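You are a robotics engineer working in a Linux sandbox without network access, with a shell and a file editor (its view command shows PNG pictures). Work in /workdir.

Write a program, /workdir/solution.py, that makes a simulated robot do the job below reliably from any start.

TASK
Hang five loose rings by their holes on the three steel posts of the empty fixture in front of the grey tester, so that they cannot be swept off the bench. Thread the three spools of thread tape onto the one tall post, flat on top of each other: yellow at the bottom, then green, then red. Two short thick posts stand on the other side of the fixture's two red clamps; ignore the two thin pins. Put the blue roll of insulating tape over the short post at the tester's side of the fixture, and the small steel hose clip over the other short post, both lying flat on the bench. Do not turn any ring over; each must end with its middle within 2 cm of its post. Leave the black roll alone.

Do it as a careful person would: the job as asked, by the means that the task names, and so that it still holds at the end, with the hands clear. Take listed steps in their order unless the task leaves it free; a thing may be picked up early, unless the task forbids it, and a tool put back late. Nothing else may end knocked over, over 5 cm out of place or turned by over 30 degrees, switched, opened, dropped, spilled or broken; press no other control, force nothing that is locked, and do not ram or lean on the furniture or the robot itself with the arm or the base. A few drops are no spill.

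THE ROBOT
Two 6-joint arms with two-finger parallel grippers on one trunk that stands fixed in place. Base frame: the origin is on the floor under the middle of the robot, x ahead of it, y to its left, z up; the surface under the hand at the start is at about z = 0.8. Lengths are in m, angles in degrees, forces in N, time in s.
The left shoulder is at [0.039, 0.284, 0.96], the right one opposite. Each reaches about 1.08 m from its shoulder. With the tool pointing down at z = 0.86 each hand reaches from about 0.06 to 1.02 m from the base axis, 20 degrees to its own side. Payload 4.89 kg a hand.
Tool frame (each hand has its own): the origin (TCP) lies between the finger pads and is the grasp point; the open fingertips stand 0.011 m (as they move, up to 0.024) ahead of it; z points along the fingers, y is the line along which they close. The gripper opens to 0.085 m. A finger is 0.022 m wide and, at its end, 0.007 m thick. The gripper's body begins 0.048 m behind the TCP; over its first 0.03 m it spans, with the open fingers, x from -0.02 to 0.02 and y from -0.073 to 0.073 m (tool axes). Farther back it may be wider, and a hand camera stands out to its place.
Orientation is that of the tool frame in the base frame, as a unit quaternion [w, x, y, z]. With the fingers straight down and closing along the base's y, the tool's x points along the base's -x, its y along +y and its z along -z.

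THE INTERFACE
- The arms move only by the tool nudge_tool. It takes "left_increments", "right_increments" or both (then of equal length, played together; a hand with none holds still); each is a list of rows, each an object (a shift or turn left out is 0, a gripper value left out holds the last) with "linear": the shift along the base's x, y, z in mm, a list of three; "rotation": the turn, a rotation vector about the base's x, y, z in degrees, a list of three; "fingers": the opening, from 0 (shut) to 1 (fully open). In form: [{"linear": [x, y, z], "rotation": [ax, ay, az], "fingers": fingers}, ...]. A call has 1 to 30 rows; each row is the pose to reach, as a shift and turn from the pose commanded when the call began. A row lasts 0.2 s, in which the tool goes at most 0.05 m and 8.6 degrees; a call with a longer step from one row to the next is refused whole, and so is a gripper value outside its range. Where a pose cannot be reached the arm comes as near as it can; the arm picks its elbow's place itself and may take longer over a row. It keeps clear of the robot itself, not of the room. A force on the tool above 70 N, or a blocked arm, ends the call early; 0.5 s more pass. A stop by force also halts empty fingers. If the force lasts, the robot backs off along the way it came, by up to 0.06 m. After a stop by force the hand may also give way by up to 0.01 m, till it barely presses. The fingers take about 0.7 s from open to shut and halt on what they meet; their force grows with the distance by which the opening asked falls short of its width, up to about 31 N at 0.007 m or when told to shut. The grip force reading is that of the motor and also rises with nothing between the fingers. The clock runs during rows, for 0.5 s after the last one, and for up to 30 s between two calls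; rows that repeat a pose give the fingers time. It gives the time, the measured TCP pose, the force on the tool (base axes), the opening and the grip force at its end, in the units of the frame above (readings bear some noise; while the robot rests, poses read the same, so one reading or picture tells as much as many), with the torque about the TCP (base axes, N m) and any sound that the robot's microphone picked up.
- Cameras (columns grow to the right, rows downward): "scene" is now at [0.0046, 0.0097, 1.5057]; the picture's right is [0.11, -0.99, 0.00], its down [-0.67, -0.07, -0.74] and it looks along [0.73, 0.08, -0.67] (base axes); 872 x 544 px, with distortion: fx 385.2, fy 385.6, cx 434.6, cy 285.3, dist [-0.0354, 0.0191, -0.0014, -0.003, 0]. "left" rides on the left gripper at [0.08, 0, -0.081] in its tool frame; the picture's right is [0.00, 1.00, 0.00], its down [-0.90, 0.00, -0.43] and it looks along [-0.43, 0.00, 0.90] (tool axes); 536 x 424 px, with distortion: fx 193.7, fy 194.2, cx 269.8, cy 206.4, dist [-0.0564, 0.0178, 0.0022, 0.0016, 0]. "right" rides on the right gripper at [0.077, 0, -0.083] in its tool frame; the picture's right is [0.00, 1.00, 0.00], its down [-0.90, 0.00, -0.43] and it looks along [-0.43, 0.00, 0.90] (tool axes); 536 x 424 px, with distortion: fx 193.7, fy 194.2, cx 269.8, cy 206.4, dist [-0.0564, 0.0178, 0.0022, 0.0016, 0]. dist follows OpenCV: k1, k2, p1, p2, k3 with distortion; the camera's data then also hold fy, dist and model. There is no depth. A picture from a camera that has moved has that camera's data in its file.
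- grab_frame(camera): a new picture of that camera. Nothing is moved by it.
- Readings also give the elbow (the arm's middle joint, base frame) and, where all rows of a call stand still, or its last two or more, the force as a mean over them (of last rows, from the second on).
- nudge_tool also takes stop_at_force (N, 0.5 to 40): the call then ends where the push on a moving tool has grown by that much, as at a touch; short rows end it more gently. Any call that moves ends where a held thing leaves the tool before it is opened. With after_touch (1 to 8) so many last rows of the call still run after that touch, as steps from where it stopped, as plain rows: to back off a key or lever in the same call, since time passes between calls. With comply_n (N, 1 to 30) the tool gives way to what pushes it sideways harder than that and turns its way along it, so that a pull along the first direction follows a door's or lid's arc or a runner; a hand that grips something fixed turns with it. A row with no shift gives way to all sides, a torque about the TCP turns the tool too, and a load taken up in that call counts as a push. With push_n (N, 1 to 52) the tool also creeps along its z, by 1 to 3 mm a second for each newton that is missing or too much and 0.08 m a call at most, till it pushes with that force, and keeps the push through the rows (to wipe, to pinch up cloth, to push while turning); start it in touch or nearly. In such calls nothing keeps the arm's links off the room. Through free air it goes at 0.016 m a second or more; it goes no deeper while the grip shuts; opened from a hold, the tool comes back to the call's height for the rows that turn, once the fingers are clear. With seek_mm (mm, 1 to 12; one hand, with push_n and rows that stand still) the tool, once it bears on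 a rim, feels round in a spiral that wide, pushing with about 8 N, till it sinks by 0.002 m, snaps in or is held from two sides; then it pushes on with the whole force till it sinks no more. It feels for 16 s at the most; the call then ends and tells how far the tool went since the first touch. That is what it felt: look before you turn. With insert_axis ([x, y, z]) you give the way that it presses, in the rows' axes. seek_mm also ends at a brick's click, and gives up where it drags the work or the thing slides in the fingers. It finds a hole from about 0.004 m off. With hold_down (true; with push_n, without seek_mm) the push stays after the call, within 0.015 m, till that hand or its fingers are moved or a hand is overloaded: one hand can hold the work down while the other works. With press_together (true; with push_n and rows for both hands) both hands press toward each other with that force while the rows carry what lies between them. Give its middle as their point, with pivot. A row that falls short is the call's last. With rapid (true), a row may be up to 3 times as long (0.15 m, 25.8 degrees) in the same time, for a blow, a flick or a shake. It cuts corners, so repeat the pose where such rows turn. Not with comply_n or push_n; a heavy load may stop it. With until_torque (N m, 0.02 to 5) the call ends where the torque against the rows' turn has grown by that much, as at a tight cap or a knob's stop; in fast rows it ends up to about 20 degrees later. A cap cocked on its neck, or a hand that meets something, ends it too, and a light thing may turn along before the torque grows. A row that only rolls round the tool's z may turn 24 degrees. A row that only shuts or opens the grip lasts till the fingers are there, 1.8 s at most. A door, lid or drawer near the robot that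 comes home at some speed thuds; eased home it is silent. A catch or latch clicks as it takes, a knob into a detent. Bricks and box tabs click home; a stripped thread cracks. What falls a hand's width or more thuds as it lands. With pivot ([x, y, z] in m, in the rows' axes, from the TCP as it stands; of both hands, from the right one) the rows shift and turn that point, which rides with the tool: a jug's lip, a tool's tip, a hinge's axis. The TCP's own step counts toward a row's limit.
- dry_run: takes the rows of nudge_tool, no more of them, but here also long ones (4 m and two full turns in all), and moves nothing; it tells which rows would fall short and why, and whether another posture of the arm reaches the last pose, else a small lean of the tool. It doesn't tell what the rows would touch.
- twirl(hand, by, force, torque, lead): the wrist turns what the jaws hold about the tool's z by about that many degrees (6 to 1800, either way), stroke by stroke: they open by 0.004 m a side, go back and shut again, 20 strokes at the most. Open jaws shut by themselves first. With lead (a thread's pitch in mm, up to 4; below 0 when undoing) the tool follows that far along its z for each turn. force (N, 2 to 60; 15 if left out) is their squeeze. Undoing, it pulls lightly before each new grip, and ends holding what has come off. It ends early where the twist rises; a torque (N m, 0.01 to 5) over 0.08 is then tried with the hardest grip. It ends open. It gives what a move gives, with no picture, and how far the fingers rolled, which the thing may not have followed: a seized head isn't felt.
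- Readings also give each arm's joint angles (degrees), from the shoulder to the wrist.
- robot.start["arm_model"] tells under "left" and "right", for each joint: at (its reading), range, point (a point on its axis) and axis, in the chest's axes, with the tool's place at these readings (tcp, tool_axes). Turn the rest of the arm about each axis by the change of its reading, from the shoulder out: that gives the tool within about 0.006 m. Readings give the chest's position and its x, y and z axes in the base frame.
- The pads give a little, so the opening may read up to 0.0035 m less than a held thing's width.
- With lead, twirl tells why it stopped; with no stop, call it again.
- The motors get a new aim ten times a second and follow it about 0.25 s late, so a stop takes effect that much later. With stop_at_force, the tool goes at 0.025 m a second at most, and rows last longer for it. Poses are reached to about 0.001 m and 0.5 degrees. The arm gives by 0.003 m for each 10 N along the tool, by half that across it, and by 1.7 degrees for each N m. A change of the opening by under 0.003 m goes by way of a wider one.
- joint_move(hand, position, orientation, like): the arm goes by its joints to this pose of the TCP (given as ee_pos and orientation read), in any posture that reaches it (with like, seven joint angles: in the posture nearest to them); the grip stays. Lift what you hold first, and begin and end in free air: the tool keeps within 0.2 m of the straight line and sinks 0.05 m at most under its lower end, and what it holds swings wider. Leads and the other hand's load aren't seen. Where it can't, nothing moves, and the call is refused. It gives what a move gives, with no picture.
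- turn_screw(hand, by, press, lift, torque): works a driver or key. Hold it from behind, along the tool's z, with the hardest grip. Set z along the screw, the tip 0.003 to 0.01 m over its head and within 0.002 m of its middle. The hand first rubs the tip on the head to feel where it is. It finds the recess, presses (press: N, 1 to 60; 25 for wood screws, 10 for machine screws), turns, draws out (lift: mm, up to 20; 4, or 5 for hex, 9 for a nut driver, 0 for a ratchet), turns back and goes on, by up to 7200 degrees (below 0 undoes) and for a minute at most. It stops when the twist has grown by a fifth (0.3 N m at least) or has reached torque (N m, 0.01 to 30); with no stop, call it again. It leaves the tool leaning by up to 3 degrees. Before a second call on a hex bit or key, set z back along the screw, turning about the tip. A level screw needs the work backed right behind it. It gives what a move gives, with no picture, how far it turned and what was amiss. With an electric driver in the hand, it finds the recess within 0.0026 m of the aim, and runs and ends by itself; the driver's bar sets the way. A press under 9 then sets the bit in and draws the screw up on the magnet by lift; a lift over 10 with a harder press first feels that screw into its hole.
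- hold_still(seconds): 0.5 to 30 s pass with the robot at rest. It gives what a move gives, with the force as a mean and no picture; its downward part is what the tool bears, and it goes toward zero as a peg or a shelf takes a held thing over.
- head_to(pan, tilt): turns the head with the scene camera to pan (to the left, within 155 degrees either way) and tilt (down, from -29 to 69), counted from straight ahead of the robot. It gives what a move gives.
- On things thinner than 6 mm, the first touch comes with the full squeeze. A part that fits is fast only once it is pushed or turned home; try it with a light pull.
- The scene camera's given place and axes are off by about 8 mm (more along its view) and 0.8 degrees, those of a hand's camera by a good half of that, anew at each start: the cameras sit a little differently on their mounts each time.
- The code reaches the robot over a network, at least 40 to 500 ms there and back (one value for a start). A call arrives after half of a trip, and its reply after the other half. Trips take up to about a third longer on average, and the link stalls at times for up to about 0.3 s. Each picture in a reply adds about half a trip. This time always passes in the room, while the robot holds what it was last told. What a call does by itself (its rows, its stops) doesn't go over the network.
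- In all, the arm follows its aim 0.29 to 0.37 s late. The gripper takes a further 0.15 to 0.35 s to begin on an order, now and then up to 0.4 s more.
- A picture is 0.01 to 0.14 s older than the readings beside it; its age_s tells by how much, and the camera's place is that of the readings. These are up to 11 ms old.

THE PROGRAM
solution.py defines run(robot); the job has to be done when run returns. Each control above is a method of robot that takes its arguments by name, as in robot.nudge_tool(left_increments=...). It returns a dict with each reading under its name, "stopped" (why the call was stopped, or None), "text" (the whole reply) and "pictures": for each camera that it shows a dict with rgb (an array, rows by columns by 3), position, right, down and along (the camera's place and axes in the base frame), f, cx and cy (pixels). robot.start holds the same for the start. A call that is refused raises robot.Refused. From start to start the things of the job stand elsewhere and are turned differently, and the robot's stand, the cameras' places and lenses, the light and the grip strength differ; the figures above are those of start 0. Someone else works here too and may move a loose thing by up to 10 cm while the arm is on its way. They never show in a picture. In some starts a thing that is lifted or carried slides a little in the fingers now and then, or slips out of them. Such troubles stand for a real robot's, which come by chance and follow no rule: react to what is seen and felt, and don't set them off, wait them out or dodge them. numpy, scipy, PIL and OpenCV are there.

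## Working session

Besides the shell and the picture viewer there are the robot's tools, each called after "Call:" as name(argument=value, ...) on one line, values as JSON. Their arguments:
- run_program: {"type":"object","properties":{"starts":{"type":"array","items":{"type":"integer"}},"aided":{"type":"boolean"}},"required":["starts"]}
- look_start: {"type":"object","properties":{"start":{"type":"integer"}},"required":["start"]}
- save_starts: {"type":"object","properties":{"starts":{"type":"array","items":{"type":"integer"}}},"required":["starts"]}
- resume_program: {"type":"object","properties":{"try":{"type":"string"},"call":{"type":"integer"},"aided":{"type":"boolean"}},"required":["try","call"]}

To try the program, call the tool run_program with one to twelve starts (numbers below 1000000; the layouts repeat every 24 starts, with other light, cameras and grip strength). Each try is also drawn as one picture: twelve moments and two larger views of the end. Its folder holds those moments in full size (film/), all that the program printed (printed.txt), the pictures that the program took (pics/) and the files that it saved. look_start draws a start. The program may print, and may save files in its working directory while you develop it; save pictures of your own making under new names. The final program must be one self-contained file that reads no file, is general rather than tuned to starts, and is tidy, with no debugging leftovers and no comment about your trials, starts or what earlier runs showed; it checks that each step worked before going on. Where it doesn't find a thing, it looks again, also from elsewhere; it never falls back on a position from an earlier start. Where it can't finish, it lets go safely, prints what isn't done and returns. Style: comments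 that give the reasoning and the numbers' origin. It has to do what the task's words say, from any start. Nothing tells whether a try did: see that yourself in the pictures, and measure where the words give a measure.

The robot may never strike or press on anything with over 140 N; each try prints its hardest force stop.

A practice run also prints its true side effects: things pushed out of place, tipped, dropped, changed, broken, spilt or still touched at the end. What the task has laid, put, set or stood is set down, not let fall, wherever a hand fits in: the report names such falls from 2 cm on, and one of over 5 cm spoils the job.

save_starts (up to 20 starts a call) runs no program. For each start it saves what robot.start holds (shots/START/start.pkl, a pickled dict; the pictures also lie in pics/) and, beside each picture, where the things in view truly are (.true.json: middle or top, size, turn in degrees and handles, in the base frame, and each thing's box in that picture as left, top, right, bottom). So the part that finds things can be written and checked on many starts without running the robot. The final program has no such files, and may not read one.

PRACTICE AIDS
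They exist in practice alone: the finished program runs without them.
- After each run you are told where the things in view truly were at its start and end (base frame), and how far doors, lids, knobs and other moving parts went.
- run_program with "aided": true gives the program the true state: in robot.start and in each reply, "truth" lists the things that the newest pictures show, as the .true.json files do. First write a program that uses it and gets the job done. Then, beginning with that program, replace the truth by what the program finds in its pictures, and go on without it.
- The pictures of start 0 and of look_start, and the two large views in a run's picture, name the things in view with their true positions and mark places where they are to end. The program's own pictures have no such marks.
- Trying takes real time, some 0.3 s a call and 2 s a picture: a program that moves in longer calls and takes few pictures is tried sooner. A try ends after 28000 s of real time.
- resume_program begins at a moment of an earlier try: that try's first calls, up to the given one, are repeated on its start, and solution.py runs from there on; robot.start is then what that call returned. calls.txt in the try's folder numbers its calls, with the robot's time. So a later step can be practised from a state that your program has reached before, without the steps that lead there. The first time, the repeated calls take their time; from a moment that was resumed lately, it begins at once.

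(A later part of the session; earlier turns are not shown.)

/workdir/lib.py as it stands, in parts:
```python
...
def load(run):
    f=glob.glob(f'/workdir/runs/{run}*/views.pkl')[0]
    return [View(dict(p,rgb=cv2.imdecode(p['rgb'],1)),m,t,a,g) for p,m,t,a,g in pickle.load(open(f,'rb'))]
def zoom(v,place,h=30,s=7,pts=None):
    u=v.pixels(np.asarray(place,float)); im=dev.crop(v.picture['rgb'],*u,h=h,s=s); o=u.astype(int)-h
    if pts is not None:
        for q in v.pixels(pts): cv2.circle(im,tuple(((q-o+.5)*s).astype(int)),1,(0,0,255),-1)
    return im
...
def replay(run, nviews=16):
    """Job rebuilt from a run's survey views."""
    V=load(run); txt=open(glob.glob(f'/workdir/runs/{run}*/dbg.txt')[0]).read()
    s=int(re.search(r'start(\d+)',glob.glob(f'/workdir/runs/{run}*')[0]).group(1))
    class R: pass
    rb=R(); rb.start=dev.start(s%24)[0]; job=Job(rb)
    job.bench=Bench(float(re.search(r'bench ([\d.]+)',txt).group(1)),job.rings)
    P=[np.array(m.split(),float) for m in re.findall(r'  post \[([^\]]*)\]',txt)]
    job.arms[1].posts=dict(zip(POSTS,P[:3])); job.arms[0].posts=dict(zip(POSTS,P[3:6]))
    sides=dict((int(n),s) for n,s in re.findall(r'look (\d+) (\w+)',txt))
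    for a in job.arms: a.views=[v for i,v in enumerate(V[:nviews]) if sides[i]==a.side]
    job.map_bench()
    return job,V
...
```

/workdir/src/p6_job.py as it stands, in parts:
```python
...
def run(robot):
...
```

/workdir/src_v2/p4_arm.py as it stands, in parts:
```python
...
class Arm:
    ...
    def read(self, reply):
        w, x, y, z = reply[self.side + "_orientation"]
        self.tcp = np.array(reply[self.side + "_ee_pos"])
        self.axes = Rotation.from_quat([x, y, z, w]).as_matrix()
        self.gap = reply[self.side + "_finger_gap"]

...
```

Call:
run_program(starts=[25,27,29,30,41,43,45,46], aided=true)

```text
start 25: the program ran to its end; ended at 1494 s after 471 calls; force stops 0; side effects: clip tipped; picture: runs/013_start25/film.png
truly, at the start (base frame, m): hose clip middle [0.666, -0.147, 0.804], turned -56.0 degrees; blue bench top top [0.96, 0.07, 0.8], turned -90.0 degrees; insulating tape middle [0.552, -0.273, 0.809], turned 166.0 degrees; thread tape spool middle [0.554, 0.025, 0.807], turned -44.0 degrees; thread tape spool middle [0.498, -0.106, 0.807], turned 93.0 degrees; thread tape spool middle [0.681, -0.025, 0.807], turned 94.0 degrees; loose bypass pump outlet elbow middle [0.703, 0.321, 0.851], turned to 0.0 degrees (shut 0.0, open -90.0); loose switch pump outlet elbow middle [0.703, -0.414, 0.851], turned to 0.0 degrees (shut 0.0, open -90.0); pressure switch pump middle [0.764, -0.341, 0.847], turned -90.0 degrees; long brass hose barb middle [0.696, -0.443, 0.851], turned 90.0 degrees; insulating tape middle [0.62, 0.15, 0.809], turned -90.0 degrees; loose bypass pump inlet elbow middle [0.827, 0.321, 0.851], turned to 0.0 degrees (shut 0.0, open -90.0); loose switch pump inlet elbow middle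 [0.827, -0.414, 0.851], turned to 0.0 degrees (shut 0.0, open -90.0); bypass pump middle [0.765, 0.405, 0.847], turned -90.0 degrees; test front clamp lever middle [0.745, 0.05, 0.851], turned to 42.0 degrees (shut 0.0, open 42.0); long brass hose barb middle [0.834, -0.443, 0.851], turned 90.0 degrees
truly, at the end (base frame, m): hose clip middle [0.814, -0.001, 0.804], turned 169.0 degrees; blue bench top top [0.96, 0.07, 0.8], turned -90.0 degrees; insulating tape middle [0.897, 0.004, 0.809], turned 173.0 degrees; thread tape spool middle [0.84, 0.148, 0.807], turned -44.0 degrees; thread tape spool middle [0.839, 0.148, 0.822], turned 88.0 degrees; thread tape spool middle [0.84, 0.148, 0.837], turned -162.0 degrees; red pump lead middle [0.527, 0.671, 0.806]; black pump lead middle [0.533, 0.675, 0.806]; bay five front clamp lever middle [0.46, 0.811, 0.857], turned to -0.0 degrees (shut 0.0, open 42.0); bay five front clamp arm middle [0.488, 0.811, 0.824], turned to 0.0 degrees (shut 0.0, open 80.0); long brass hose barb middle [0.696, -0.443, 0.851], turned 90.0 degrees; bay five pump connector middle [0.64, 0.649, 0.807], turned -13.0 degrees; loose switch pump outlet elbow middle [0.703, -0.414, 0.851], turned to 0.0 degrees (shut 0.0, open -90.0)
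truly, parts that move: loose bypass pump outlet elbow turns from 0 (shut) to -90 (open) degrees: 0 at the start, 0 to 0 on the way, 0 at the end; loose switch pump outlet elbow turns from 0 (shut) to -90 (open) degrees: 0 at the start, 0 to 0 on the way, 0 at the end; loose bypass pump inlet elbow turns from 0 (shut) to -90 (open) degrees: 0 at the start, 0 to 0 on the way, 0 at the end; loose switch pump inlet elbow turns from 0 (shut) to -90 (open) degrees: 0 at the start, 0 to 0 on the way, 0 at the end; test front clamp lever turns from 0 (shut) to 42 (open) degrees: 42 at the start, 42 to 42 on the way, 42 at the end; test front clamp arm turns from 0 (shut) to 80 (open) degrees: 80 at the start, 80 to 80 on the way, 80 at the end; test rear clamp arm turns from 0 (shut) to 80 (open) degrees: 80 at the start, 80 to 80 on the way, 80 at the end; test rear clamp lever turns from 0 (shut) to 42 (open) degrees: 42 at the start, 42 to 42 on the way, 42 at the end
Trouble: the green spool left the fingers.
stage 0 hose clip d 26 a 221 hung 141 s
Trouble: the hose clip left the fingers.
stage 1 hose clip d 23 a 56 hung 251 s
staging failed the hose clip left the fingers
stage 2 hose clip d 24 a 218 hung 94 s
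stage 3 blue roll d 13 a 141 hung 14 s
Trouble: the red spool was never where it had been seen.
Trouble: the red spool is no longer between the fingers.
Trouble: the red spool is no longer between the fingers.
Trouble: the red spool is no longer between the fingers.
stage 4 red spool d 9 a 227 hung 218 s

start 27: the program ran to its end; ended at 1232 s after 379 calls; force stops 0; side effects: clip tipped; tape tipped; picture: runs/013_start27/film.png
truly, at the start (base frame, m): hose clip middle [0.68, -0.053, 0.804], turned -110.0 degrees; blue bench top top [0.91, 0.07, 0.8], turned -90.0 degrees; insulating tape middle [0.526, -0.116, 0.809], turned -92.0 degrees; thread tape spool middle [0.434, 0.195, 0.807], turned -110.0 degrees; thread tape spool middle [0.543, 0.074, 0.807], turned -6.0 degrees; thread tape spool middle [0.63, 0.106, 0.807], turned -57.0 degrees; loose bypass pump outlet elbow middle [0.653, 0.321, 0.851], turned to 0.0 degrees (shut 0.0, open -90.0); insulating tape middle [0.57, 0.314, 0.809], turned -90.0 degrees; pressure switch pump middle [0.714, -0.341, 0.847], turned -90.0 degrees; bypass pump middle [0.715, 0.405, 0.847], turned -90.0 degrees; test front clamp lever middle [0.695, 0.05, 0.851], turned to 42.0 degrees (shut 0.0, open 42.0); black pump lead middle [0.792, -0.247, 0.806]; red pump lead middle [0.789, -0.253, 0.806]; test front clamp arm middle [0.737, 0.05, 0.845], turned to 80.0 degrees (shut 0.0, open 80.0); loose switch pump outlet elbow middle [0.653, -0.414, 0.851], turned to 0.0 degrees (shut 0.0, open -90.0); loose bypass pump inlet elbow middle [0.777, 0.321, 0.851], turned to 0.0 degrees (shut 0.0, open -90.0)
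truly, at the end (base frame, m): hose clip middle [0.764, -0.005, 0.804], turned -100.0 degrees; blue bench top top [0.91, 0.07, 0.8], turned -90.0 degrees; insulating tape middle [0.847, -0.002, 0.809], turned -153.0 degrees; thread tape spool middle [0.79, 0.147, 0.807], turned -110.0 degrees; thread tape spool middle [0.79, 0.146, 0.822], turned -7.0 degrees; thread tape spool middle [0.79, 0.148, 0.837], turned 74.0 degrees; red pump lead middle [0.477, 0.671, 0.806]; black pump lead middle [0.483, 0.675, 0.806]; bay five front clamp lever middle [0.41, 0.811, 0.857], turned to -0.0 degrees (shut 0.0, open 42.0); long brass hose barb middle [0.646, -0.443, 0.851], turned 90.0 degrees; loose switch pump outlet elbow middle [0.653, -0.414, 0.851], turned to 0.0 degrees (shut 0.0, open -90.0); bay five pump connector middle [0.59, 0.649, 0.807], turned -13.0 degrees; bay five front clamp arm middle [0.438, 0.811, 0.824], turned to 0.0 degrees (shut 0.0, open 80.0); insulating tape middle [0.57, 0.314, 0.809], turned -90.0 degrees; pressure switch pump middle [0.492, 0.842, 0.847], turned 90.0 degrees; loose bypass pump outlet elbow middle [0.653, 0.321, 0.851], turned to 0.0 degrees (shut 0.0, open -90.0)
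truly, parts that move: loose bypass pump outlet elbow turns from 0 (shut) to -90 (open) degrees: 0 at the start, 0 to 0 on the way, 0 at the end; test front clamp lever turns from 0 (shut) to 42 (open) degrees: 42 at the start, 42 to 42 on the way, 42 at the end; test front clamp arm turns from 0 (shut) to 80 (open) degrees: 80 at the start, 80 to 80 on the way, 80 at the end; loose switch pump outlet elbow turns from 0 (shut) to -90 (open) degrees: 0 at the start, 0 to 0 on the way, 0 at the end; loose bypass pump inlet elbow turns from 0 (shut) to -90 (open) degrees: 0 at the start, 0 to 0 on the way, 0 at the end; test rear clamp arm turns from 0 (shut) to 80 (open) degrees: 80 at the start, 80 to 80 on the way, 80 at the end; test rear clamp lever turns from 0 (shut) to 42 (open) degrees: 42 at the start, 42 to 42 on the way, 42 at the end; pump run switch turns from -18 (shut) to 18 (open) degrees: -18 at the start, -18 to -18 on the way, -18 at the end
stage 0 hose clip d 35 a 184 hung 155 s
stage 1 hose clip d 13 a 238 hung 92 s
stage 2 hose clip d 29 a 220 hung 100 s
stage 3 blue roll d 15 a 171 hung 15 s
stage 4 red spool d 21 a 102 hung 98 s

start 29: the program ran to its end; ended at 1381 s after 400 calls; force stops 0; side effects: clip tipped; tape tipped; picture: runs/013_start29/film.png
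truly, at the start (base frame, m): hose clip middle [0.716, -0.05, 0.804], turned -25.0 degrees; blue bench top top [0.96, 0.07, 0.8], turned -90.0 degrees; insulating tape middle [0.641, -0.018, 0.809], turned -76.0 degrees; thread tape spool middle [0.575, 0.198, 0.807], turned -37.0 degrees; thread tape spool middle [0.528, 0.08, 0.807], turned -12.0 degrees; thread tape spool middle [0.7, 0.127, 0.807], turned -173.0 degrees; insulating tape middle [0.62, 0.351, 0.809], turned -90.0 degrees; loose bypass pump outlet elbow middle [0.703, 0.321, 0.851], turned to 0.0 degrees (shut 0.0, open -90.0); pressure switch pump middle [0.764, -0.341, 0.847], turned -90.0 degrees; loose switch pump outlet elbow middle [0.703, -0.414, 0.851], turned to 0.0 degrees (shut 0.0, open -90.0); long brass hose barb middle [0.696, -0.443, 0.851], turned 90.0 degrees; bypass pump middle [0.765, 0.405, 0.847], turned -90.0 degrees; test front clamp lever middle [0.745, 0.05, 0.851], turned to 42.0 degrees (shut 0.0, open 42.0); red pump lead middle [0.839, -0.253, 0.806]; black pump lead middle [0.842, -0.247, 0.806]; test front clamp arm middle [0.787, 0.05, 0.845], turned to 80.0 degrees (shut 0.0, open 80.0)
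truly, at the end (base frame, m): hose clip middle [0.822, -0.027, 0.809], turned -131.0 degrees; blue bench top top [0.96, 0.07, 0.8], turned -90.0 degrees; insulating tape middle [0.904, -0.002, 0.809], turned 5.0 degrees; thread tape spool middle [0.839, 0.148, 0.807], turned -36.0 degrees; thread tape spool middle [0.839, 0.144, 0.822], turned -12.0 degrees; thread tape spool middle [0.839, 0.147, 0.837], turned -68.0 degrees; red pump lead middle [0.527, 0.671, 0.806]; black pump lead middle [0.533, 0.675, 0.806]; bay five front clamp arm middle [0.488, 0.811, 0.824], turned to 0.0 degrees (shut 0.0, open 80.0); long brass hose barb middle [0.696, -0.443, 0.851], turned 90.0 degrees; insulating tape middle [0.62, 0.351, 0.809], turned -90.0 degrees; bay five pump connector middle [0.64, 0.649, 0.807], turned -13.0 degrees; loose switch pump outlet elbow middle [0.703, -0.414, 0.851], turned to 0.0 degrees (shut 0.0, open -90.0)
truly, parts that move: loose bypass pump outlet elbow turns from 0 (shut) to -90 (open) degrees: 0 at the start, 0 to 0 on the way, 0 at the end; loose switch pump outlet elbow turns from 0 (shut) to -90 (open) degrees: 0 at the start, 0 to 0 on the way, 0 at the end; test front clamp lever turns from 0 (shut) to 42 (open) degrees: 42 at the start, 42 to 42 on the way, 42 at the end; test front clamp arm turns from 0 (shut) to 80 (open) degrees: 80 at the start, 80 to 80 on the way, 80 at the end; loose bypass pump inlet elbow turns from 0 (shut) to -90 (open) degrees: 0 at the start, 0 to 0 on the way, -0 at the end; test rear clamp arm turns from 0 (shut) to 80 (open) degrees: 80 at the start, 80 to 80 on the way, 80 at the end; test rear clamp lever turns from 0 (shut) to 42 (open) degrees: 42 at the start, 42 to 42 on the way, 42 at the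 end; pump run switch turns from -18 (shut) to 18 (open) degrees: -18 at the start, -18 to -18 on the way, -18 at the end
staging failed the hose clip left the fingers
Trouble: the hose clip left the fingers.
stage 0 hose clip d 36 a 169 hung 116 s
Trouble: the hose clip is nowhere to be seen.
stage 1 hose clip d 15 a 331 NOT HUNG 223 s
stage 3 blue roll d 27 a 195 hung 103 s
Trouble: the red spool does not go over its post.
stage 4 red spool d 15 a 143 hung 190 s

start 30: the program ran to its end; ended at 1137 s after 330 calls; force stops 0; side effects: clip tipped; tape tipped; picture: runs/013_start30/film.png
truly, at the start (base frame, m): hose clip middle [0.471, -0.122, 0.804], turned -90.0 degrees; blue bench top top [0.86, 0.02, 0.8], turned -90.0 degrees; insulating tape middle [0.439, -0.198, 0.809], turned -167.0 degrees; thread tape spool middle [0.35, 0.06, 0.807], turned -47.0 degrees; thread tape spool middle [0.37, -0.073, 0.807], turned -28.0 degrees; thread tape spool middle [0.46, 0.0, 0.807], turned -90.0 degrees; pressure switch pump middle [0.664, -0.391, 0.847], turned -90.0 degrees; loose bypass pump outlet elbow middle [0.603, 0.271, 0.851], turned to 0.0 degrees (shut 0.0, open -90.0); loose switch pump outlet elbow middle [0.603, -0.464, 0.851], turned to 0.0 degrees (shut 0.0, open -90.0); test front clamp lever middle [0.645, 0.0, 0.851], turned to 42.0 degrees (shut 0.0, open 42.0); long brass hose barb middle [0.596, -0.493, 0.851], turned 90.0 degrees; test front clamp arm middle [0.687, 0.0, 0.845], turned to 80.0 degrees (shut 0.0, open 80.0); loose switch pump inlet elbow middle [0.727, -0.464, 0.851], turned to 0.0 degrees (shut 0.0, open -90.0); insulating tape middle [0.39, 0.16, 0.809], turned -90.0 degrees; long brass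 hose barb middle [0.734, -0.493, 0.851], turned 90.0 degrees; loose bypass pump inlet elbow middle [0.727, 0.271, 0.851], turned to 0.0 degrees (shut 0.0, open -90.0)
truly, at the end (base frame, m): hose clip middle [0.691, -0.054, 0.813], turned 74.0 degrees; blue bench top top [0.86, 0.02, 0.8], turned -90.0 degrees; insulating tape middle [0.804, -0.053, 0.809], turned 104.0 degrees; thread tape spool middle [0.739, 0.098, 0.807], turned -47.0 degrees; thread tape spool middle [0.739, 0.099, 0.822], turned -27.0 degrees; thread tape spool middle [0.74, 0.098, 0.837], turned 127.0 degrees; red pump lead middle [0.427, 0.621, 0.806]; black pump lead middle [0.433, 0.625, 0.806]; bay five front clamp lever middle [0.36, 0.761, 0.857], turned to -0.0 degrees (shut 0.0, open 42.0); long brass hose barb middle [0.596, -0.493, 0.851], turned 90.0 degrees; loose switch pump outlet elbow middle [0.603, -0.464, 0.851], turned to 0.0 degrees (shut 0.0, open -90.0); bay five pump connector middle [0.54, 0.599, 0.807], turned -13.0 degrees; bay five front clamp arm middle [0.388, 0.761, 0.824], turned to 0.0 degrees (shut 0.0, open 80.0); pressure switch pump middle [0.442, 0.792, 0.847], turned 90.0 degrees; bay five rear clamp lever middle [0.524, 0.761, 0.857], turned to -0.0 degrees (shut 0.0, open 42.0); bay five rear clamp arm middle [0.497, 0.761, 0.824], turned to 0.0 degrees (shut 0.0, open 80.0)
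truly, parts that move: loose bypass pump outlet elbow turns from 0 (shut) to -90 (open) degrees: 0 at the start, 0 to 0 on the way, 0 at the end; loose switch pump outlet elbow turns from 0 (shut) to -90 (open) degrees: 0 at the start, 0 to 0 on the way, 0 at the end; test front clamp lever turns from 0 (shut) to 42 (open) degrees: 42 at the start, 42 to 42 on the way, 42 at the end; test front clamp arm turns from 0 (shut) to 80 (open) degrees: 80 at the start, 80 to 80 on the way, 80 at the end; loose switch pump inlet elbow turns from 0 (shut) to -90 (open) degrees: 0 at the start, 0 to 0 on the way, 0 at the end; loose bypass pump inlet elbow turns from 0 (shut) to -90 (open) degrees: 0 at the start, 0 to 0 on the way, 0 at the end; test rear clamp arm turns from 0 (shut) to 80 (open) degrees: 80 at the start, 80 to 80 on the way, 80 at the end; test rear clamp lever turns from 0 (shut) to 42 (open) degrees: 42 at the start, 42 to 42 on the way, 42 at the end
Trouble: the hose clip is nowhere to be seen.
stage 0 hose clip d 26 a 179 NOT HUNG 195 s
stage 3 blue roll d 22 a 192 hung 57 s
stage 4 red spool d 33 a 292 hung 137 s

start 41: the program ran to its end; ended at 1816 s after 466 calls; force stops 0; side effects: tape tipped; picture: runs/013_start41/film.png
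truly, at the start (base frame, m): hose clip middle [0.762, -0.062, 0.804], turned -22.0 degrees; blue bench top top [0.96, 0.07, 0.8], turned -90.0 degrees; insulating tape middle [0.641, -0.182, 0.809], turned 167.0 degrees; thread tape spool middle [0.494, 0.095, 0.807], turned -125.0 degrees; thread tape spool middle [0.614, -0.076, 0.807], turned 109.0 degrees; thread tape spool middle [0.69, -0.007, 0.807], turned -90.0 degrees; loose switch pump outlet elbow middle [0.703, -0.414, 0.851], turned to 0.0 degrees (shut 0.0, open -90.0); pressure switch pump middle [0.764, -0.341, 0.847], turned -90.0 degrees; long brass hose barb middle [0.696, -0.443, 0.851], turned 90.0 degrees; insulating tape middle [0.62, 0.153, 0.809], turned -90.0 degrees; loose switch pump inlet elbow middle [0.827, -0.414, 0.851], turned to 0.0 degrees (shut 0.0, open -90.0); loose bypass pump outlet elbow middle [0.703, 0.321, 0.851], turned to 0.0 degrees (shut 0.0, open -90.0); red pump lead middle [0.839, -0.253, 0.806]; black pump lead middle [0.842, -0.247, 0.806]; long brass hose barb middle [0.834, -0.443, 0.851], turned 90.0 degrees; loose switch pump connector middle [0.873, -0.377, 0.807], turned -86.0 degrees
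truly, at the end (base frame, m): hose clip middle [0.798, 0.022, 0.804], turned -141.0 degrees; blue bench top top [0.96, 0.07, 0.8], turned -90.0 degrees; insulating tape middle [0.904, -0.003, 0.809], turned 130.0 degrees; thread tape spool middle [0.84, 0.147, 0.807], turned -123.0 degrees; thread tape spool middle [0.839, 0.148, 0.822], turned 109.0 degrees; thread tape spool middle [0.79, 0.19, 0.825], turned 90.0 degrees; red pump lead middle [0.527, 0.671, 0.806]; black pump lead middle [0.533, 0.675, 0.806]; bay five front clamp lever middle [0.46, 0.811, 0.857], turned to -0.0 degrees (shut 0.0, open 42.0); bay five front clamp arm middle [0.488, 0.811, 0.824], turned to 0.0 degrees (shut 0.0, open 80.0); long brass hose barb middle [0.696, -0.443, 0.851], turned 90.0 degrees; bay five pump connector middle [0.64, 0.649, 0.807], turned -13.0 degrees; loose switch pump outlet elbow middle [0.703, -0.414, 0.851], turned to 0.0 degrees (shut 0.0, open -90.0)
truly, parts that move: loose switch pump outlet elbow turns from 0 (shut) to -90 (open) degrees: 0 at the start, 0 to 0 on the way, 0 at the end; loose switch pump inlet elbow turns from 0 (shut) to -90 (open) degrees: 0 at the start, 0 to 0 on the way, 0 at the end; loose bypass pump outlet elbow turns from 0 (shut) to -90 (open) degrees: 0 at the start, 0 to 0 on the way, 0 at the end; test front clamp lever turns from 0 (shut) to 42 (open) degrees: 42 at the start, 42 to 42 on the way, 42 at the end; test front clamp arm turns from 0 (shut) to 80 (open) degrees: 80 at the start, 80 to 80 on the way, 80 at the end; loose bypass pump inlet elbow turns from 0 (shut) to -90 (open) degrees: 0 at the start, 0 to 0 on the way, 0 at the end; test rear clamp arm turns from 0 (shut) to 80 (open) degrees: 80 at the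 start, 80 to 80 on the way, 80 at the end; test rear clamp lever turns from 0 (shut) to 42 (open) degrees: 42 at the start, 42 to 42 on the way, 42 at the end
Trouble: the hose clip was never where it had been seen.
Trouble: the hose clip was never where it had been seen.
Trouble: the hose clip was never where it had been seen.
stage 0 hose clip d 23 a 224 hung 454 s
stage 1 hose clip d 25 a 284 hung 87 s
Trouble: no hand can get at the hose clip.
Trouble: no hand can get at the hose clip.
Trouble: no hand can get at the hose clip.
Trouble: no hand can get at the hose clip.
Trouble: no hand can get at the hose clip.
Trouble: no hand can get at the hose clip.
Trouble: no hand can get at the hose clip.
Trouble: no hand can get at the hose clip.
Trouble: no hand can get at the hose clip.
Trouble: no hand can get at the hose clip.
stage 2 hose clip d 14 a 112 NOT HUNG 307 s
stage 3 blue roll d 44 a 262 hung 52 s
Trouble: the red spool is nowhere to be seen.
stage 4 red spool d 32 a 209 NOT HUNG 143 s

start 43: the program ran to its end; ended at 2170 s after 647 calls; force stops 0; side effects: tape tipped; picture: runs/013_start43/film.png
truly, at the start (base frame, m): hose clip middle [0.611, -0.008, 0.804], turned -49.0 degrees; blue bench top top [0.91, 0.02, 0.8], turned -90.0 degrees; insulating tape middle [0.516, -0.163, 0.809], turned -90.0 degrees; thread tape spool middle [0.381, 0.104, 0.807], turned 180.0 degrees; thread tape spool middle [0.38, -0.042, 0.807], turned -101.0 degrees; thread tape spool middle [0.545, 0.0, 0.807], turned -90.0 degrees; loose bypass pump outlet elbow middle [0.653, 0.271, 0.851], turned to 0.0 degrees (shut 0.0, open -90.0); loose bypass pump inlet elbow middle [0.777, 0.271, 0.851], turned to 0.0 degrees (shut 0.0, open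 -90.0); bypass pump middle [0.715, 0.355, 0.847], turned -90.0 degrees; insulating tape middle [0.475, 0.16, 0.809], turned -90.0 degrees; test front clamp lever middle [0.695, 0.0, 0.851], turned to 42.0 degrees (shut 0.0, open 42.0); test front clamp arm middle [0.737, 0.0, 0.845], turned to 80.0 degrees (shut 0.0, open 80.0); loose bypass pump connector middle [0.823, 0.308, 0.807], turned -86.0 degrees; pressure switch pump middle [0.714, -0.391, 0.847], turned -90.0 degrees; loose switch pump outlet elbow middle [0.653, -0.464, 0.851], turned to 0.0 degrees (shut 0.0, open -90.0); red pump lead middle [0.789, 0.432, 0.806]
truly, at the end (base frame, m): hose clip middle [0.767, -0.056, 0.804], turned -100.0 degrees; blue bench top top [0.91, 0.02, 0.8], turned -90.0 degrees; insulating tape middle [0.844, -0.058, 0.809], turned -120.0 degrees; thread tape spool middle [0.789, 0.097, 0.807], turned -156.0 degrees; thread tape spool middle [0.79, 0.098, 0.822], turned -86.0 degrees; thread tape spool middle [0.747, 0.074, 0.825], turned -53.0 degrees; red pump lead middle [0.477, 0.621, 0.806]; black pump lead middle [0.483, 0.625, 0.806]; bay five front clamp lever middle [0.41, 0.761, 0.857], turned to -0.0 degrees (shut 0.0, open 42.0); bay five front clamp arm middle [0.438, 0.761, 0.824], turned to 0.0 degrees (shut 0.0, open 80.0); long brass hose barb middle [0.646, -0.493, 0.851], turned 90.0 degrees; bay five pump connector middle [0.59, 0.599, 0.807], turned -13.0 degrees; pressure switch pump middle [0.492, 0.792, 0.847], turned 90.0 degrees; loose switch pump outlet elbow middle [0.653, -0.464, 0.851], turned to 0.0 degrees (shut 0.0, open -90.0); bay five rear clamp lever middle [0.574, 0.761, 0.857], turned to -0.0 degrees (shut 0.0, open 42.0); bay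 five rear clamp arm middle [0.547, 0.761, 0.824], turned to 0.0 degrees (shut 0.0, open 80.0)
truly, parts that move: loose bypass pump outlet elbow turns from 0 (shut) to -90 (open) degrees: 0 at the start, 0 to 0 on the way, 0 at the end; loose bypass pump inlet elbow turns from 0 (shut) to -90 (open) degrees: 0 at the start, 0 to 0 on the way, 0 at the end; test front clamp lever turns from 0 (shut) to 42 (open) degrees: 42 at the start, 42 to 42 on the way, 42 at the end; test front clamp arm turns from 0 (shut) to 80 (open) degrees: 80 at the start, 80 to 80 on the way, 80 at the end; loose switch pump outlet elbow turns from 0 (shut) to -90 (open) degrees: 0 at the start, 0 to 0 on the way, 0 at the end; test rear clamp arm turns from 0 (shut) to 80 (open) degrees: 80 at the start, 80 to 80 on the way, 80 at the end; test rear clamp lever turns from 0 (shut) to 42 (open) degrees: 42 at the start, 42 to 42 on the way, 42 at the end; voltage dial turns from 0 (shut) to 240 (open) degrees: 0 at the start, 0 to 0 on the way, 0 at the end
stage 0 hose clip d 27 a 202 hung 122 s
Trouble: the hose clip was never where it had been seen.
Trouble: the hose clip was never where it had been seen.
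Trouble: the hose clip was never where it had been seen.
Trouble: the hose clip was never where it had been seen.
Trouble: the hose clip was never where it had been seen.
Trouble: the hose clip was never where it had been seen.
stage 1 hose clip d 27 a 279 hung 835 s
stage 2 hose clip d 28 a 192 hung 167 s
staging failed the blue roll left the fingers
stage 3 blue roll d 30 a 197 hung 18 s
Trouble: the red spool is nowhere to be seen.
stage 4 red spool d 44 a 264 NOT HUNG 160 s

start 45: the program ran to its end; ended at 1459 s after 468 calls; force stops 0; side effects: clip tipped; tape tipped; picture: runs/013_start45/film.png
truly, at the start (base frame, m): hose clip middle [0.617, -0.178, 0.804], turned -79.0 degrees; blue bench top top [0.86, 0.07, 0.8], turned -90.0 degrees; insulating tape middle [0.452, -0.235, 0.809], turned -62.0 degrees; thread tape spool middle [0.403, 0.07, 0.807], turned 29.0 degrees; thread tape spool middle [0.463, -0.082, 0.807], turned 40.0 degrees; thread tape spool middle [0.587, -0.045, 0.807], turned 100.0 degrees; loose bypass pump outlet elbow middle [0.603, 0.321, 0.851], turned to 0.0 degrees (shut 0.0, open -90.0); insulating tape middle [0.52, 0.143, 0.809], turned -90.0 degrees; pressure switch pump middle [0.664, -0.341, 0.847], turned -90.0 degrees; test front clamp lever middle [0.645, 0.05, 0.851], turned to 42.0 degrees (shut 0.0, open 42.0); loose switch pump outlet elbow middle [0.603, -0.414, 0.851], turned to 0.0 degrees (shut 0.0, open -90.0); long brass hose barb middle [0.596, -0.443, 0.851], turned 90.0 degrees; test front clamp arm middle [0.687, 0.05, 0.845], turned to 80.0 degrees (shut 0.0, open 80.0); loose bypass pump inlet elbow middle [0.727, 0.321, 0.851], turned to 0.0 degrees (shut 0.0, open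 -90.0); bypass pump middle [0.665, 0.405, 0.847], turned -90.0 degrees; red pump lead middle [0.739, -0.253, 0.806]
truly, at the end (base frame, m): hose clip middle [0.727, -0.041, 0.809], turned 111.0 degrees; blue bench top top [0.86, 0.07, 0.8], turned -90.0 degrees; insulating tape middle [0.803, -0.003, 0.809], turned 141.0 degrees; thread tape spool middle [0.739, 0.148, 0.807], turned 29.0 degrees; thread tape spool middle [0.736, 0.148, 0.822], turned 37.0 degrees; thread tape spool middle [0.772, 0.125, 0.824], turned 87.0 degrees; red pump lead middle [0.427, 0.671, 0.806]; black pump lead middle [0.433, 0.675, 0.806]; long brass hose barb middle [0.596, -0.443, 0.851], turned 90.0 degrees; loose switch pump outlet elbow middle [0.603, -0.414, 0.851], turned to 0.0 degrees (shut 0.0, open -90.0); bay five pump connector middle [0.54, 0.649, 0.807], turned -13.0 degrees; loose bypass pump outlet elbow middle [0.603, 0.321, 0.851], turned to 0.0 degrees (shut 0.0, open -90.0); bay five front clamp arm middle [0.388, 0.811, 0.824], turned to 0.0 degrees (shut 0.0, open 80.0); pressure switch pump middle [0.442, 0.842, 0.847], turned 90.0 degrees; bypass pump middle [0.665, 0.405, 0.847], turned -90.0 degrees; bay five rear clamp lever middle [0.524, 0.811, 0.857], turned to -0.0 degrees (shut 0.0, open 42.0)
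truly, parts that move: loose bypass pump outlet elbow turns from 0 (shut) to -90 (open) degrees: 0 at the start, 0 to 0 on the way, 0 at the end; test front clamp lever turns from 0 (shut) to 42 (open) degrees: 42 at the start, 42 to 42 on the way, 42 at the end; loose switch pump outlet elbow turns from 0 (shut) to -90 (open) degrees: 0 at the start, 0 to 0 on the way, 0 at the end; test front clamp arm turns from 0 (shut) to 80 (open) degrees: 80 at the start, 80 to 80 on the way, 80 at the end; loose bypass pump inlet elbow turns from 0 (shut) to -90 (open) degrees: 0 at the start, 0 to 0 on the way, 0 at the end; test rear clamp arm turns from 0 (shut) to 80 (open) degrees: 80 at the start, 80 to 80 on the way, 80 at the end; test rear clamp lever turns from 0 (shut) to 42 (open) degrees: 42 at the start, 42 to 42 on the way, 42 at the end; vacuum gauge needle turns from -122 (shut) to 122 (open) degrees: -120 at the start, -120 to -120 on the way, -120 at the end
Trouble: the blue roll left the fingers.
stage 0 hose clip d 28 a 166 hung 177 s
stage 1 hose clip d 21 a 263 hung 78 s
staging failed the hose clip left the fingers
Trouble: the hose clip is nowhere to be seen.
stage 2 hose clip d 14 a 215 NOT HUNG 197 s
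stage 3 blue roll d 22 a 264 hung 54 s
Trouble: the red spool is nowhere to be seen.
stage 4 red spool d 11 a 350 NOT HUNG 132 s

start 46: the program ran to its end; ended at 1398 s after 309 calls; force stops 0; side effects: tape tipped; picture: runs/013_start46/film.png
truly, at the start (base frame, m): hose clip middle [0.637, -0.17, 0.804], turned -122.0 degrees; blue bench top top [0.91, 0.07, 0.8], turned -90.0 degrees; insulating tape middle [0.499, -0.193, 0.809], turned 130.0 degrees; thread tape spool middle [0.437, 0.036, 0.807], turned -25.0 degrees; thread tape spool middle [0.433, -0.068, 0.807], turned 1.0 degrees; thread tape spool middle [0.628, 0.0, 0.807], turned 133.0 degrees; loose bypass pump outlet elbow middle [0.653, 0.321, 0.851], turned to 0.0 degrees (shut 0.0, open -90.0); insulating tape middle [0.57, 0.136, 0.809], turned -90.0 degrees; pressure switch pump middle [0.714, -0.341, 0.847], turned -90.0 degrees; loose switch pump outlet elbow middle [0.653, -0.414, 0.851], turned to 0.0 degrees (shut 0.0, open -90.0); long brass hose barb middle [0.646, -0.443, 0.851], turned 90.0 degrees; test front clamp lever middle [0.695, 0.05, 0.851], turned to 42.0 degrees (shut 0.0, open 42.0); loose bypass pump inlet elbow middle [0.777, 0.321, 0.851], turned to 0.0 degrees (shut 0.0, open -90.0); bypass pump middle [0.715, 0.405, 0.847], turned -90.0 degrees; test front clamp arm middle [0.737, 0.05, 0.845], turned to 80.0 degrees (shut 0.0, open 80.0); red pump lead middle [0.789, -0.253, 0.806]
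truly, at the end (base frame, m): hose clip middle [0.749, -0.002, 0.804], turned -152.0 degrees; blue bench top top [0.91, 0.07, 0.8], turned -90.0 degrees; insulating tape middle [0.853, -0.011, 0.809], turned 147.0 degrees; thread tape spool middle [0.788, 0.147, 0.807], turned -26.0 degrees; thread tape spool middle [0.79, 0.148, 0.822], turned 2.0 degrees; thread tape spool middle [0.804, 0.1, 0.825], turned 54.0 degrees; red pump lead middle [0.477, 0.671, 0.806]; black pump lead middle [0.483, 0.675, 0.806]; bay five front clamp lever middle [0.41, 0.811, 0.857], turned to -0.0 degrees (shut 0.0, open 42.0); long brass hose barb middle [0.646, -0.443, 0.851], turned 90.0 degrees; bay five pump connector middle [0.59, 0.649, 0.807], turned -13.0 degrees; loose switch pump outlet elbow middle [0.653, -0.414, 0.851], turned to 0.0 degrees (shut 0.0, open -90.0); bay five front clamp arm middle [0.438, 0.811, 0.824], turned to 0.0 degrees (shut 0.0, open 80.0); pressure switch pump middle [0.492, 0.842, 0.847], turned 90.0 degrees; loose bypass pump outlet elbow middle [0.653, 0.321, 0.851], turned to 0.0 degrees (shut 0.0, open -90.0); bay five rear clamp lever middle [0.574, 0.811, 0.857], turned to -0.0 degrees (shut 0.0, open 42.0)
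truly, parts that move: loose bypass pump outlet elbow turns from 0 (shut) to -90 (open) degrees: 0 at the start, 0 to 0 on the way, 0 at the end; loose switch pump outlet elbow turns from 0 (shut) to -90 (open) degrees: 0 at the start, 0 to 0 on the way, 0 at the end; test front clamp lever turns from 0 (shut) to 42 (open) degrees: 42 at the start, 42 to 42 on the way, 42 at the end; loose bypass pump inlet elbow turns from 0 (shut) to -90 (open) degrees: 0 at the start, 0 to 0 on the way, 0 at the end; test front clamp arm turns from 0 (shut) to 80 (open) degrees: 80 at the start, 80 to 80 on the way, 80 at the end; test rear clamp arm turns from 0 (shut) to 80 (open) degrees: 80 at the start, 80 to 80 on the way, 80 at the end; test rear clamp lever turns from 0 (shut) to 42 (open) degrees: 42 at the start, 42 to 42 on the way, 42 at the end; pump run switch turns from -18 (shut) to 18 (open) degrees: -18 at the start, -18 to -18 on the way, -18 at the end
Trouble: no hand can get at the hose clip.
Trouble: no hand can get at the hose clip.
Trouble: no hand can get at the hose clip.
Trouble: no hand can get at the hose clip.
Trouble: no hand can get at the hose clip.
Trouble: no hand can get at the hose clip.
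Trouble: no hand can get at the hose clip.
Trouble: no hand can get at the hose clip.
Trouble: no hand can get at the hose clip.
Trouble: no hand can get at the hose clip.
stage 0 hose clip d 20 a 185 NOT HUNG 418 s
stage 3 blue roll d 5 a 230 hung 17 s
Trouble: the red spool is nowhere to be seen.
stage 4 red spool d 34 a 273 NOT HUNG 156 s
```

```bash
cd /workdir; for s in 25 27 29 30 41 43 45 46; do echo "== $s"; grep -E "STAGE|DROPPED|DRAW|INSPECT|^.{10}hung|NOT HUNG" runs/013_start$s/dbg.txt | sed -n '/STAGE 0/,$p' | grep -vE "hung " | cut -c11-150 | awk '{k=$1$2$3; if(k!=p) print; p=k}' | grep -v "INSPECT.*True" | grep -v STAGE; done; sed -n '/STAGE 4/,$p' runs/013_start27/dbg.txt | grep -E "look|find red|DROP" | cut -c1-140
```

```text
== 25
DROPPED at d 26 a 221 [ 0.7958 -0.0202  0.8379]
DROPPED at d 23 a 56 [0.828  0.0158 0.8383]
DRAW hose clip [0.8375 0.0088 0.8078] ('right', array([  0.8399,  -0.0002,   0.8296, 105.    ,  45.    ]), array([0.0104, 0.0386, 0.    ]))
INSPECT hose clip False [20.2  2.8  0.8] tilt 1.8 share 1.00
DROPPED at d 13 a 141 [0.8931 0.0047 0.8493]
DROPPED at d 9 a 227 [0.8331 0.1413 0.8769]
INSPECT red spool False [-13.2 -10.3  14.1] tilt 14.7 share 0.36
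== 27
DROPPED at d 35 a 184 [ 0.7315 -0.0067  0.8383]
DRAW hose clip [0.7273 0.0092 0.8081] ('right', array([ 0.7272,  0.009 ,  0.8316, 60.    , 25.    ]), array([-0.02  , -0.0346,  0.    ]))
DROPPED at d 13 a 238 [ 0.7594 -0.0151  0.8379]
DROPPED at d 29 a 220 [ 0.7442 -0.023   0.8372]
DROPPED at d 15 a 171 [ 0.8386 -0.0017  0.8488]
DROPPED at d 21 a 102 [0.7856 0.1679 0.8774]
== 29
DROPPED at d 15 a 331 [ 0.8294 -0.0112  0.8375]
NOT HUNG hose clip
DROPPED at d 27 a 195 [ 0.8782 -0.0094  0.8495]
DROPPED at d 15 a 143 [0.8286 0.1567 0.8781]
== 30
DROPPED at d 26 a 179 [ 0.6892 -0.0525  0.8375]
NOT HUNG hose clip
DROPPED at d 22 a 192 [ 0.7821 -0.0572  0.8495]
DROPPED at d 33 a 292 [0.7521 0.0689 0.8774]
== 41
DROPPED at d 23 a 224 [ 0.7985 -0.0191  0.8383]
DROPPED at d 25 a 284 [ 0.8213 -0.0273  0.8381]
DROPPED at d 14 a 112 [0.8093 0.0104 0.8385]
DRAW hose clip [0.7986 0.0233 0.8078] None
NOT HUNG hose clip
DROPPED at d 44 a 262 [ 0.8967 -0.0486  0.8479]
DROPPED at d 32 a 209 [0.8115 0.1333 0.8772]
NOT HUNG red spool
== 43
DROPPED at d 27 a 202 [ 0.7409 -0.0631  0.8377]
DROPPED at d 27 a 279 [ 0.7697 -0.0787  0.8378]
DROPPED at d 28 a 192 [ 0.7378 -0.059   0.8379]
DRAW hose clip [ 0.7444 -0.0436  0.8078] ('left', array([ 0.7378, -0.0502,  0.8296, 45.    , 45.    ]), array([-0.0283, -0.0283,  0.    ]))
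DROPPED at d 44 a 264 [0.7841 0.0542 0.878 ]
NOT HUNG red spool
== 45
DROPPED at d 28 a 166 [0.6881 0.0035 0.838 ]
DRAW hose clip [0.6874 0.0097 0.8078] ('right', array([ 0.6873,  0.0095,  0.8313, 60.    , 25.    ]), array([-0.02  , -0.0346,  0.    ]))
DROPPED at d 21 a 263 [ 0.713  -0.0242  0.8381]
INSPECT hose clip False [0. 0. 0.] tilt 35.8 share 0.44
NOT HUNG hose clip
DROPPED at d 22 a 264 [ 0.8005 -0.0249  0.8486]
DROPPED at d 11 a 350 [0.75   0.1466 0.8776]
INSPECT red spool False [0. 0. 0.] tilt 22.5 share 0.19
NOT HUNG red spool
== 46
DROPPED at d 20 a 185 [ 0.7466 -0.0052  0.8376]
DRAW hose clip [0.7502 0.0001 0.808 ] None
NOT HUNG hose clip
DROPPED at d 5 a 230 [ 0.8509 -0.0065  0.8486]
DROPPED at d 34 a 273 [0.7914 0.115  0.878 ]
NOT HUNG red spool
1199 1102 look 78 left [ 0.79   0.148  0.904 -0.    -0.046]
1199 1102   find red spool 0.01 True [0.7903 0.1473 0.8442] [0. 0.] 0.0 F0.94
1204 1110 look 79 left [ 0.79   0.147  0.852 -0.    -0.046]
1216 1123 DROPPED at d 21 a 102 [0.7856 0.1679 0.8774]
1387 1163 look 80 left [  0.786   0.168   0.95  -90.      0.049]
1388 1163   find red spool 0.01 False [0.7856 0.1679 0.8151] [0. 0.] 0.0 F0.24 L0.24(z-1 t8)
1389 1163   find red spool 0.27 True [0.7448 0.2136 0.8151] [0. 0.] 0.0 F0.96
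1397 1173 look 81 left [   0.745    0.214    0.875 -110.041   -0.032]
1397 1173   find red spool 0.01 True [0.7444 0.2135 0.8151] [0. 0.] 0.0 F0.95
1402 1180 look 82 left [   0.744    0.214    0.822 -110.041   -0.032]
1413 1191 look 83 left [   0.79     0.148    0.885 -110.041   -0.032]
1431 1213 look 84 left [ 0.79   0.147  0.93  19.962  0.031]
1438 1220 look 85 left [   0.79     0.147    0.93  -109.99     0.011]
1439 1220   find red spool 0.01 True [0.7902 0.1469 0.8451] [0. 0.] 0.0 F0.94
```

```bash
cd /workdir; cat > t28.py <<'E'
from lib import *
V=load('013_start27')
rows=[]
def Z(v,p,t,h=55,s=3):
    im=zoom(v,p,h=h,s=s); cv2.putText(im,t,(5,20),0,0.6,(0,255,255),2); return im
a=[Z(V[78],[0.79,0.147,0.845],'27 before'),Z(V[79],[0.79,0.147,0.845],'27 before'),Z(V[81],[0.7444,0.2135,0.815],'27 after'),Z(V[82],[0.7444,0.2135,0.815],'27 after')]
rows.append(np.hstack(a))
def after(run,stage,p,k=(0,1),h=55,s=3):
    txt=open(glob.glob(f'runs/{run}*/dbg.txt')[0]).read().split(f'STAGE {stage}')[1]
    txt=txt.split('DROPPED')[1] if 'DROPPED' in txt.split('STAGE')[0] else txt.split('left the fingers')[1]
    n=[int(x) for x in re.findall(r'look (\d+)',txt)]; V=load(run)
    return [Z(V[n[i]],p,run[-2:]+' v%d'%n[i],h,s) for i in k]
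rows.append(np.hstack(after('013_start41',4,[0.79,0.19,0.825])+after('013_start43',4,[0.747,0.074,0.825])))
rows.append(np.hstack(after('013_start45',4,[0.772,0.125,0.824])+after('013_start46',4,[0.804,0.1,0.825])))
cv2.imwrite('o.png',np.vstack(rows))
rows=[np.hstack(after('013_start29',1,[0.822,-0.027,0.809],(0,1,2),33,6)),np.hstack(after('013_start30',0,[0.691,-0.054,0.813],(0,1,2),33,6)),np.hstack(after('013_start45',2,[0.727,-0.041,0.809],(0,1,2),33,6))]
cv2.imwrite('o2.png',np.vstack(rows))
E
python3 t28.py
```

```text
(no output)
```

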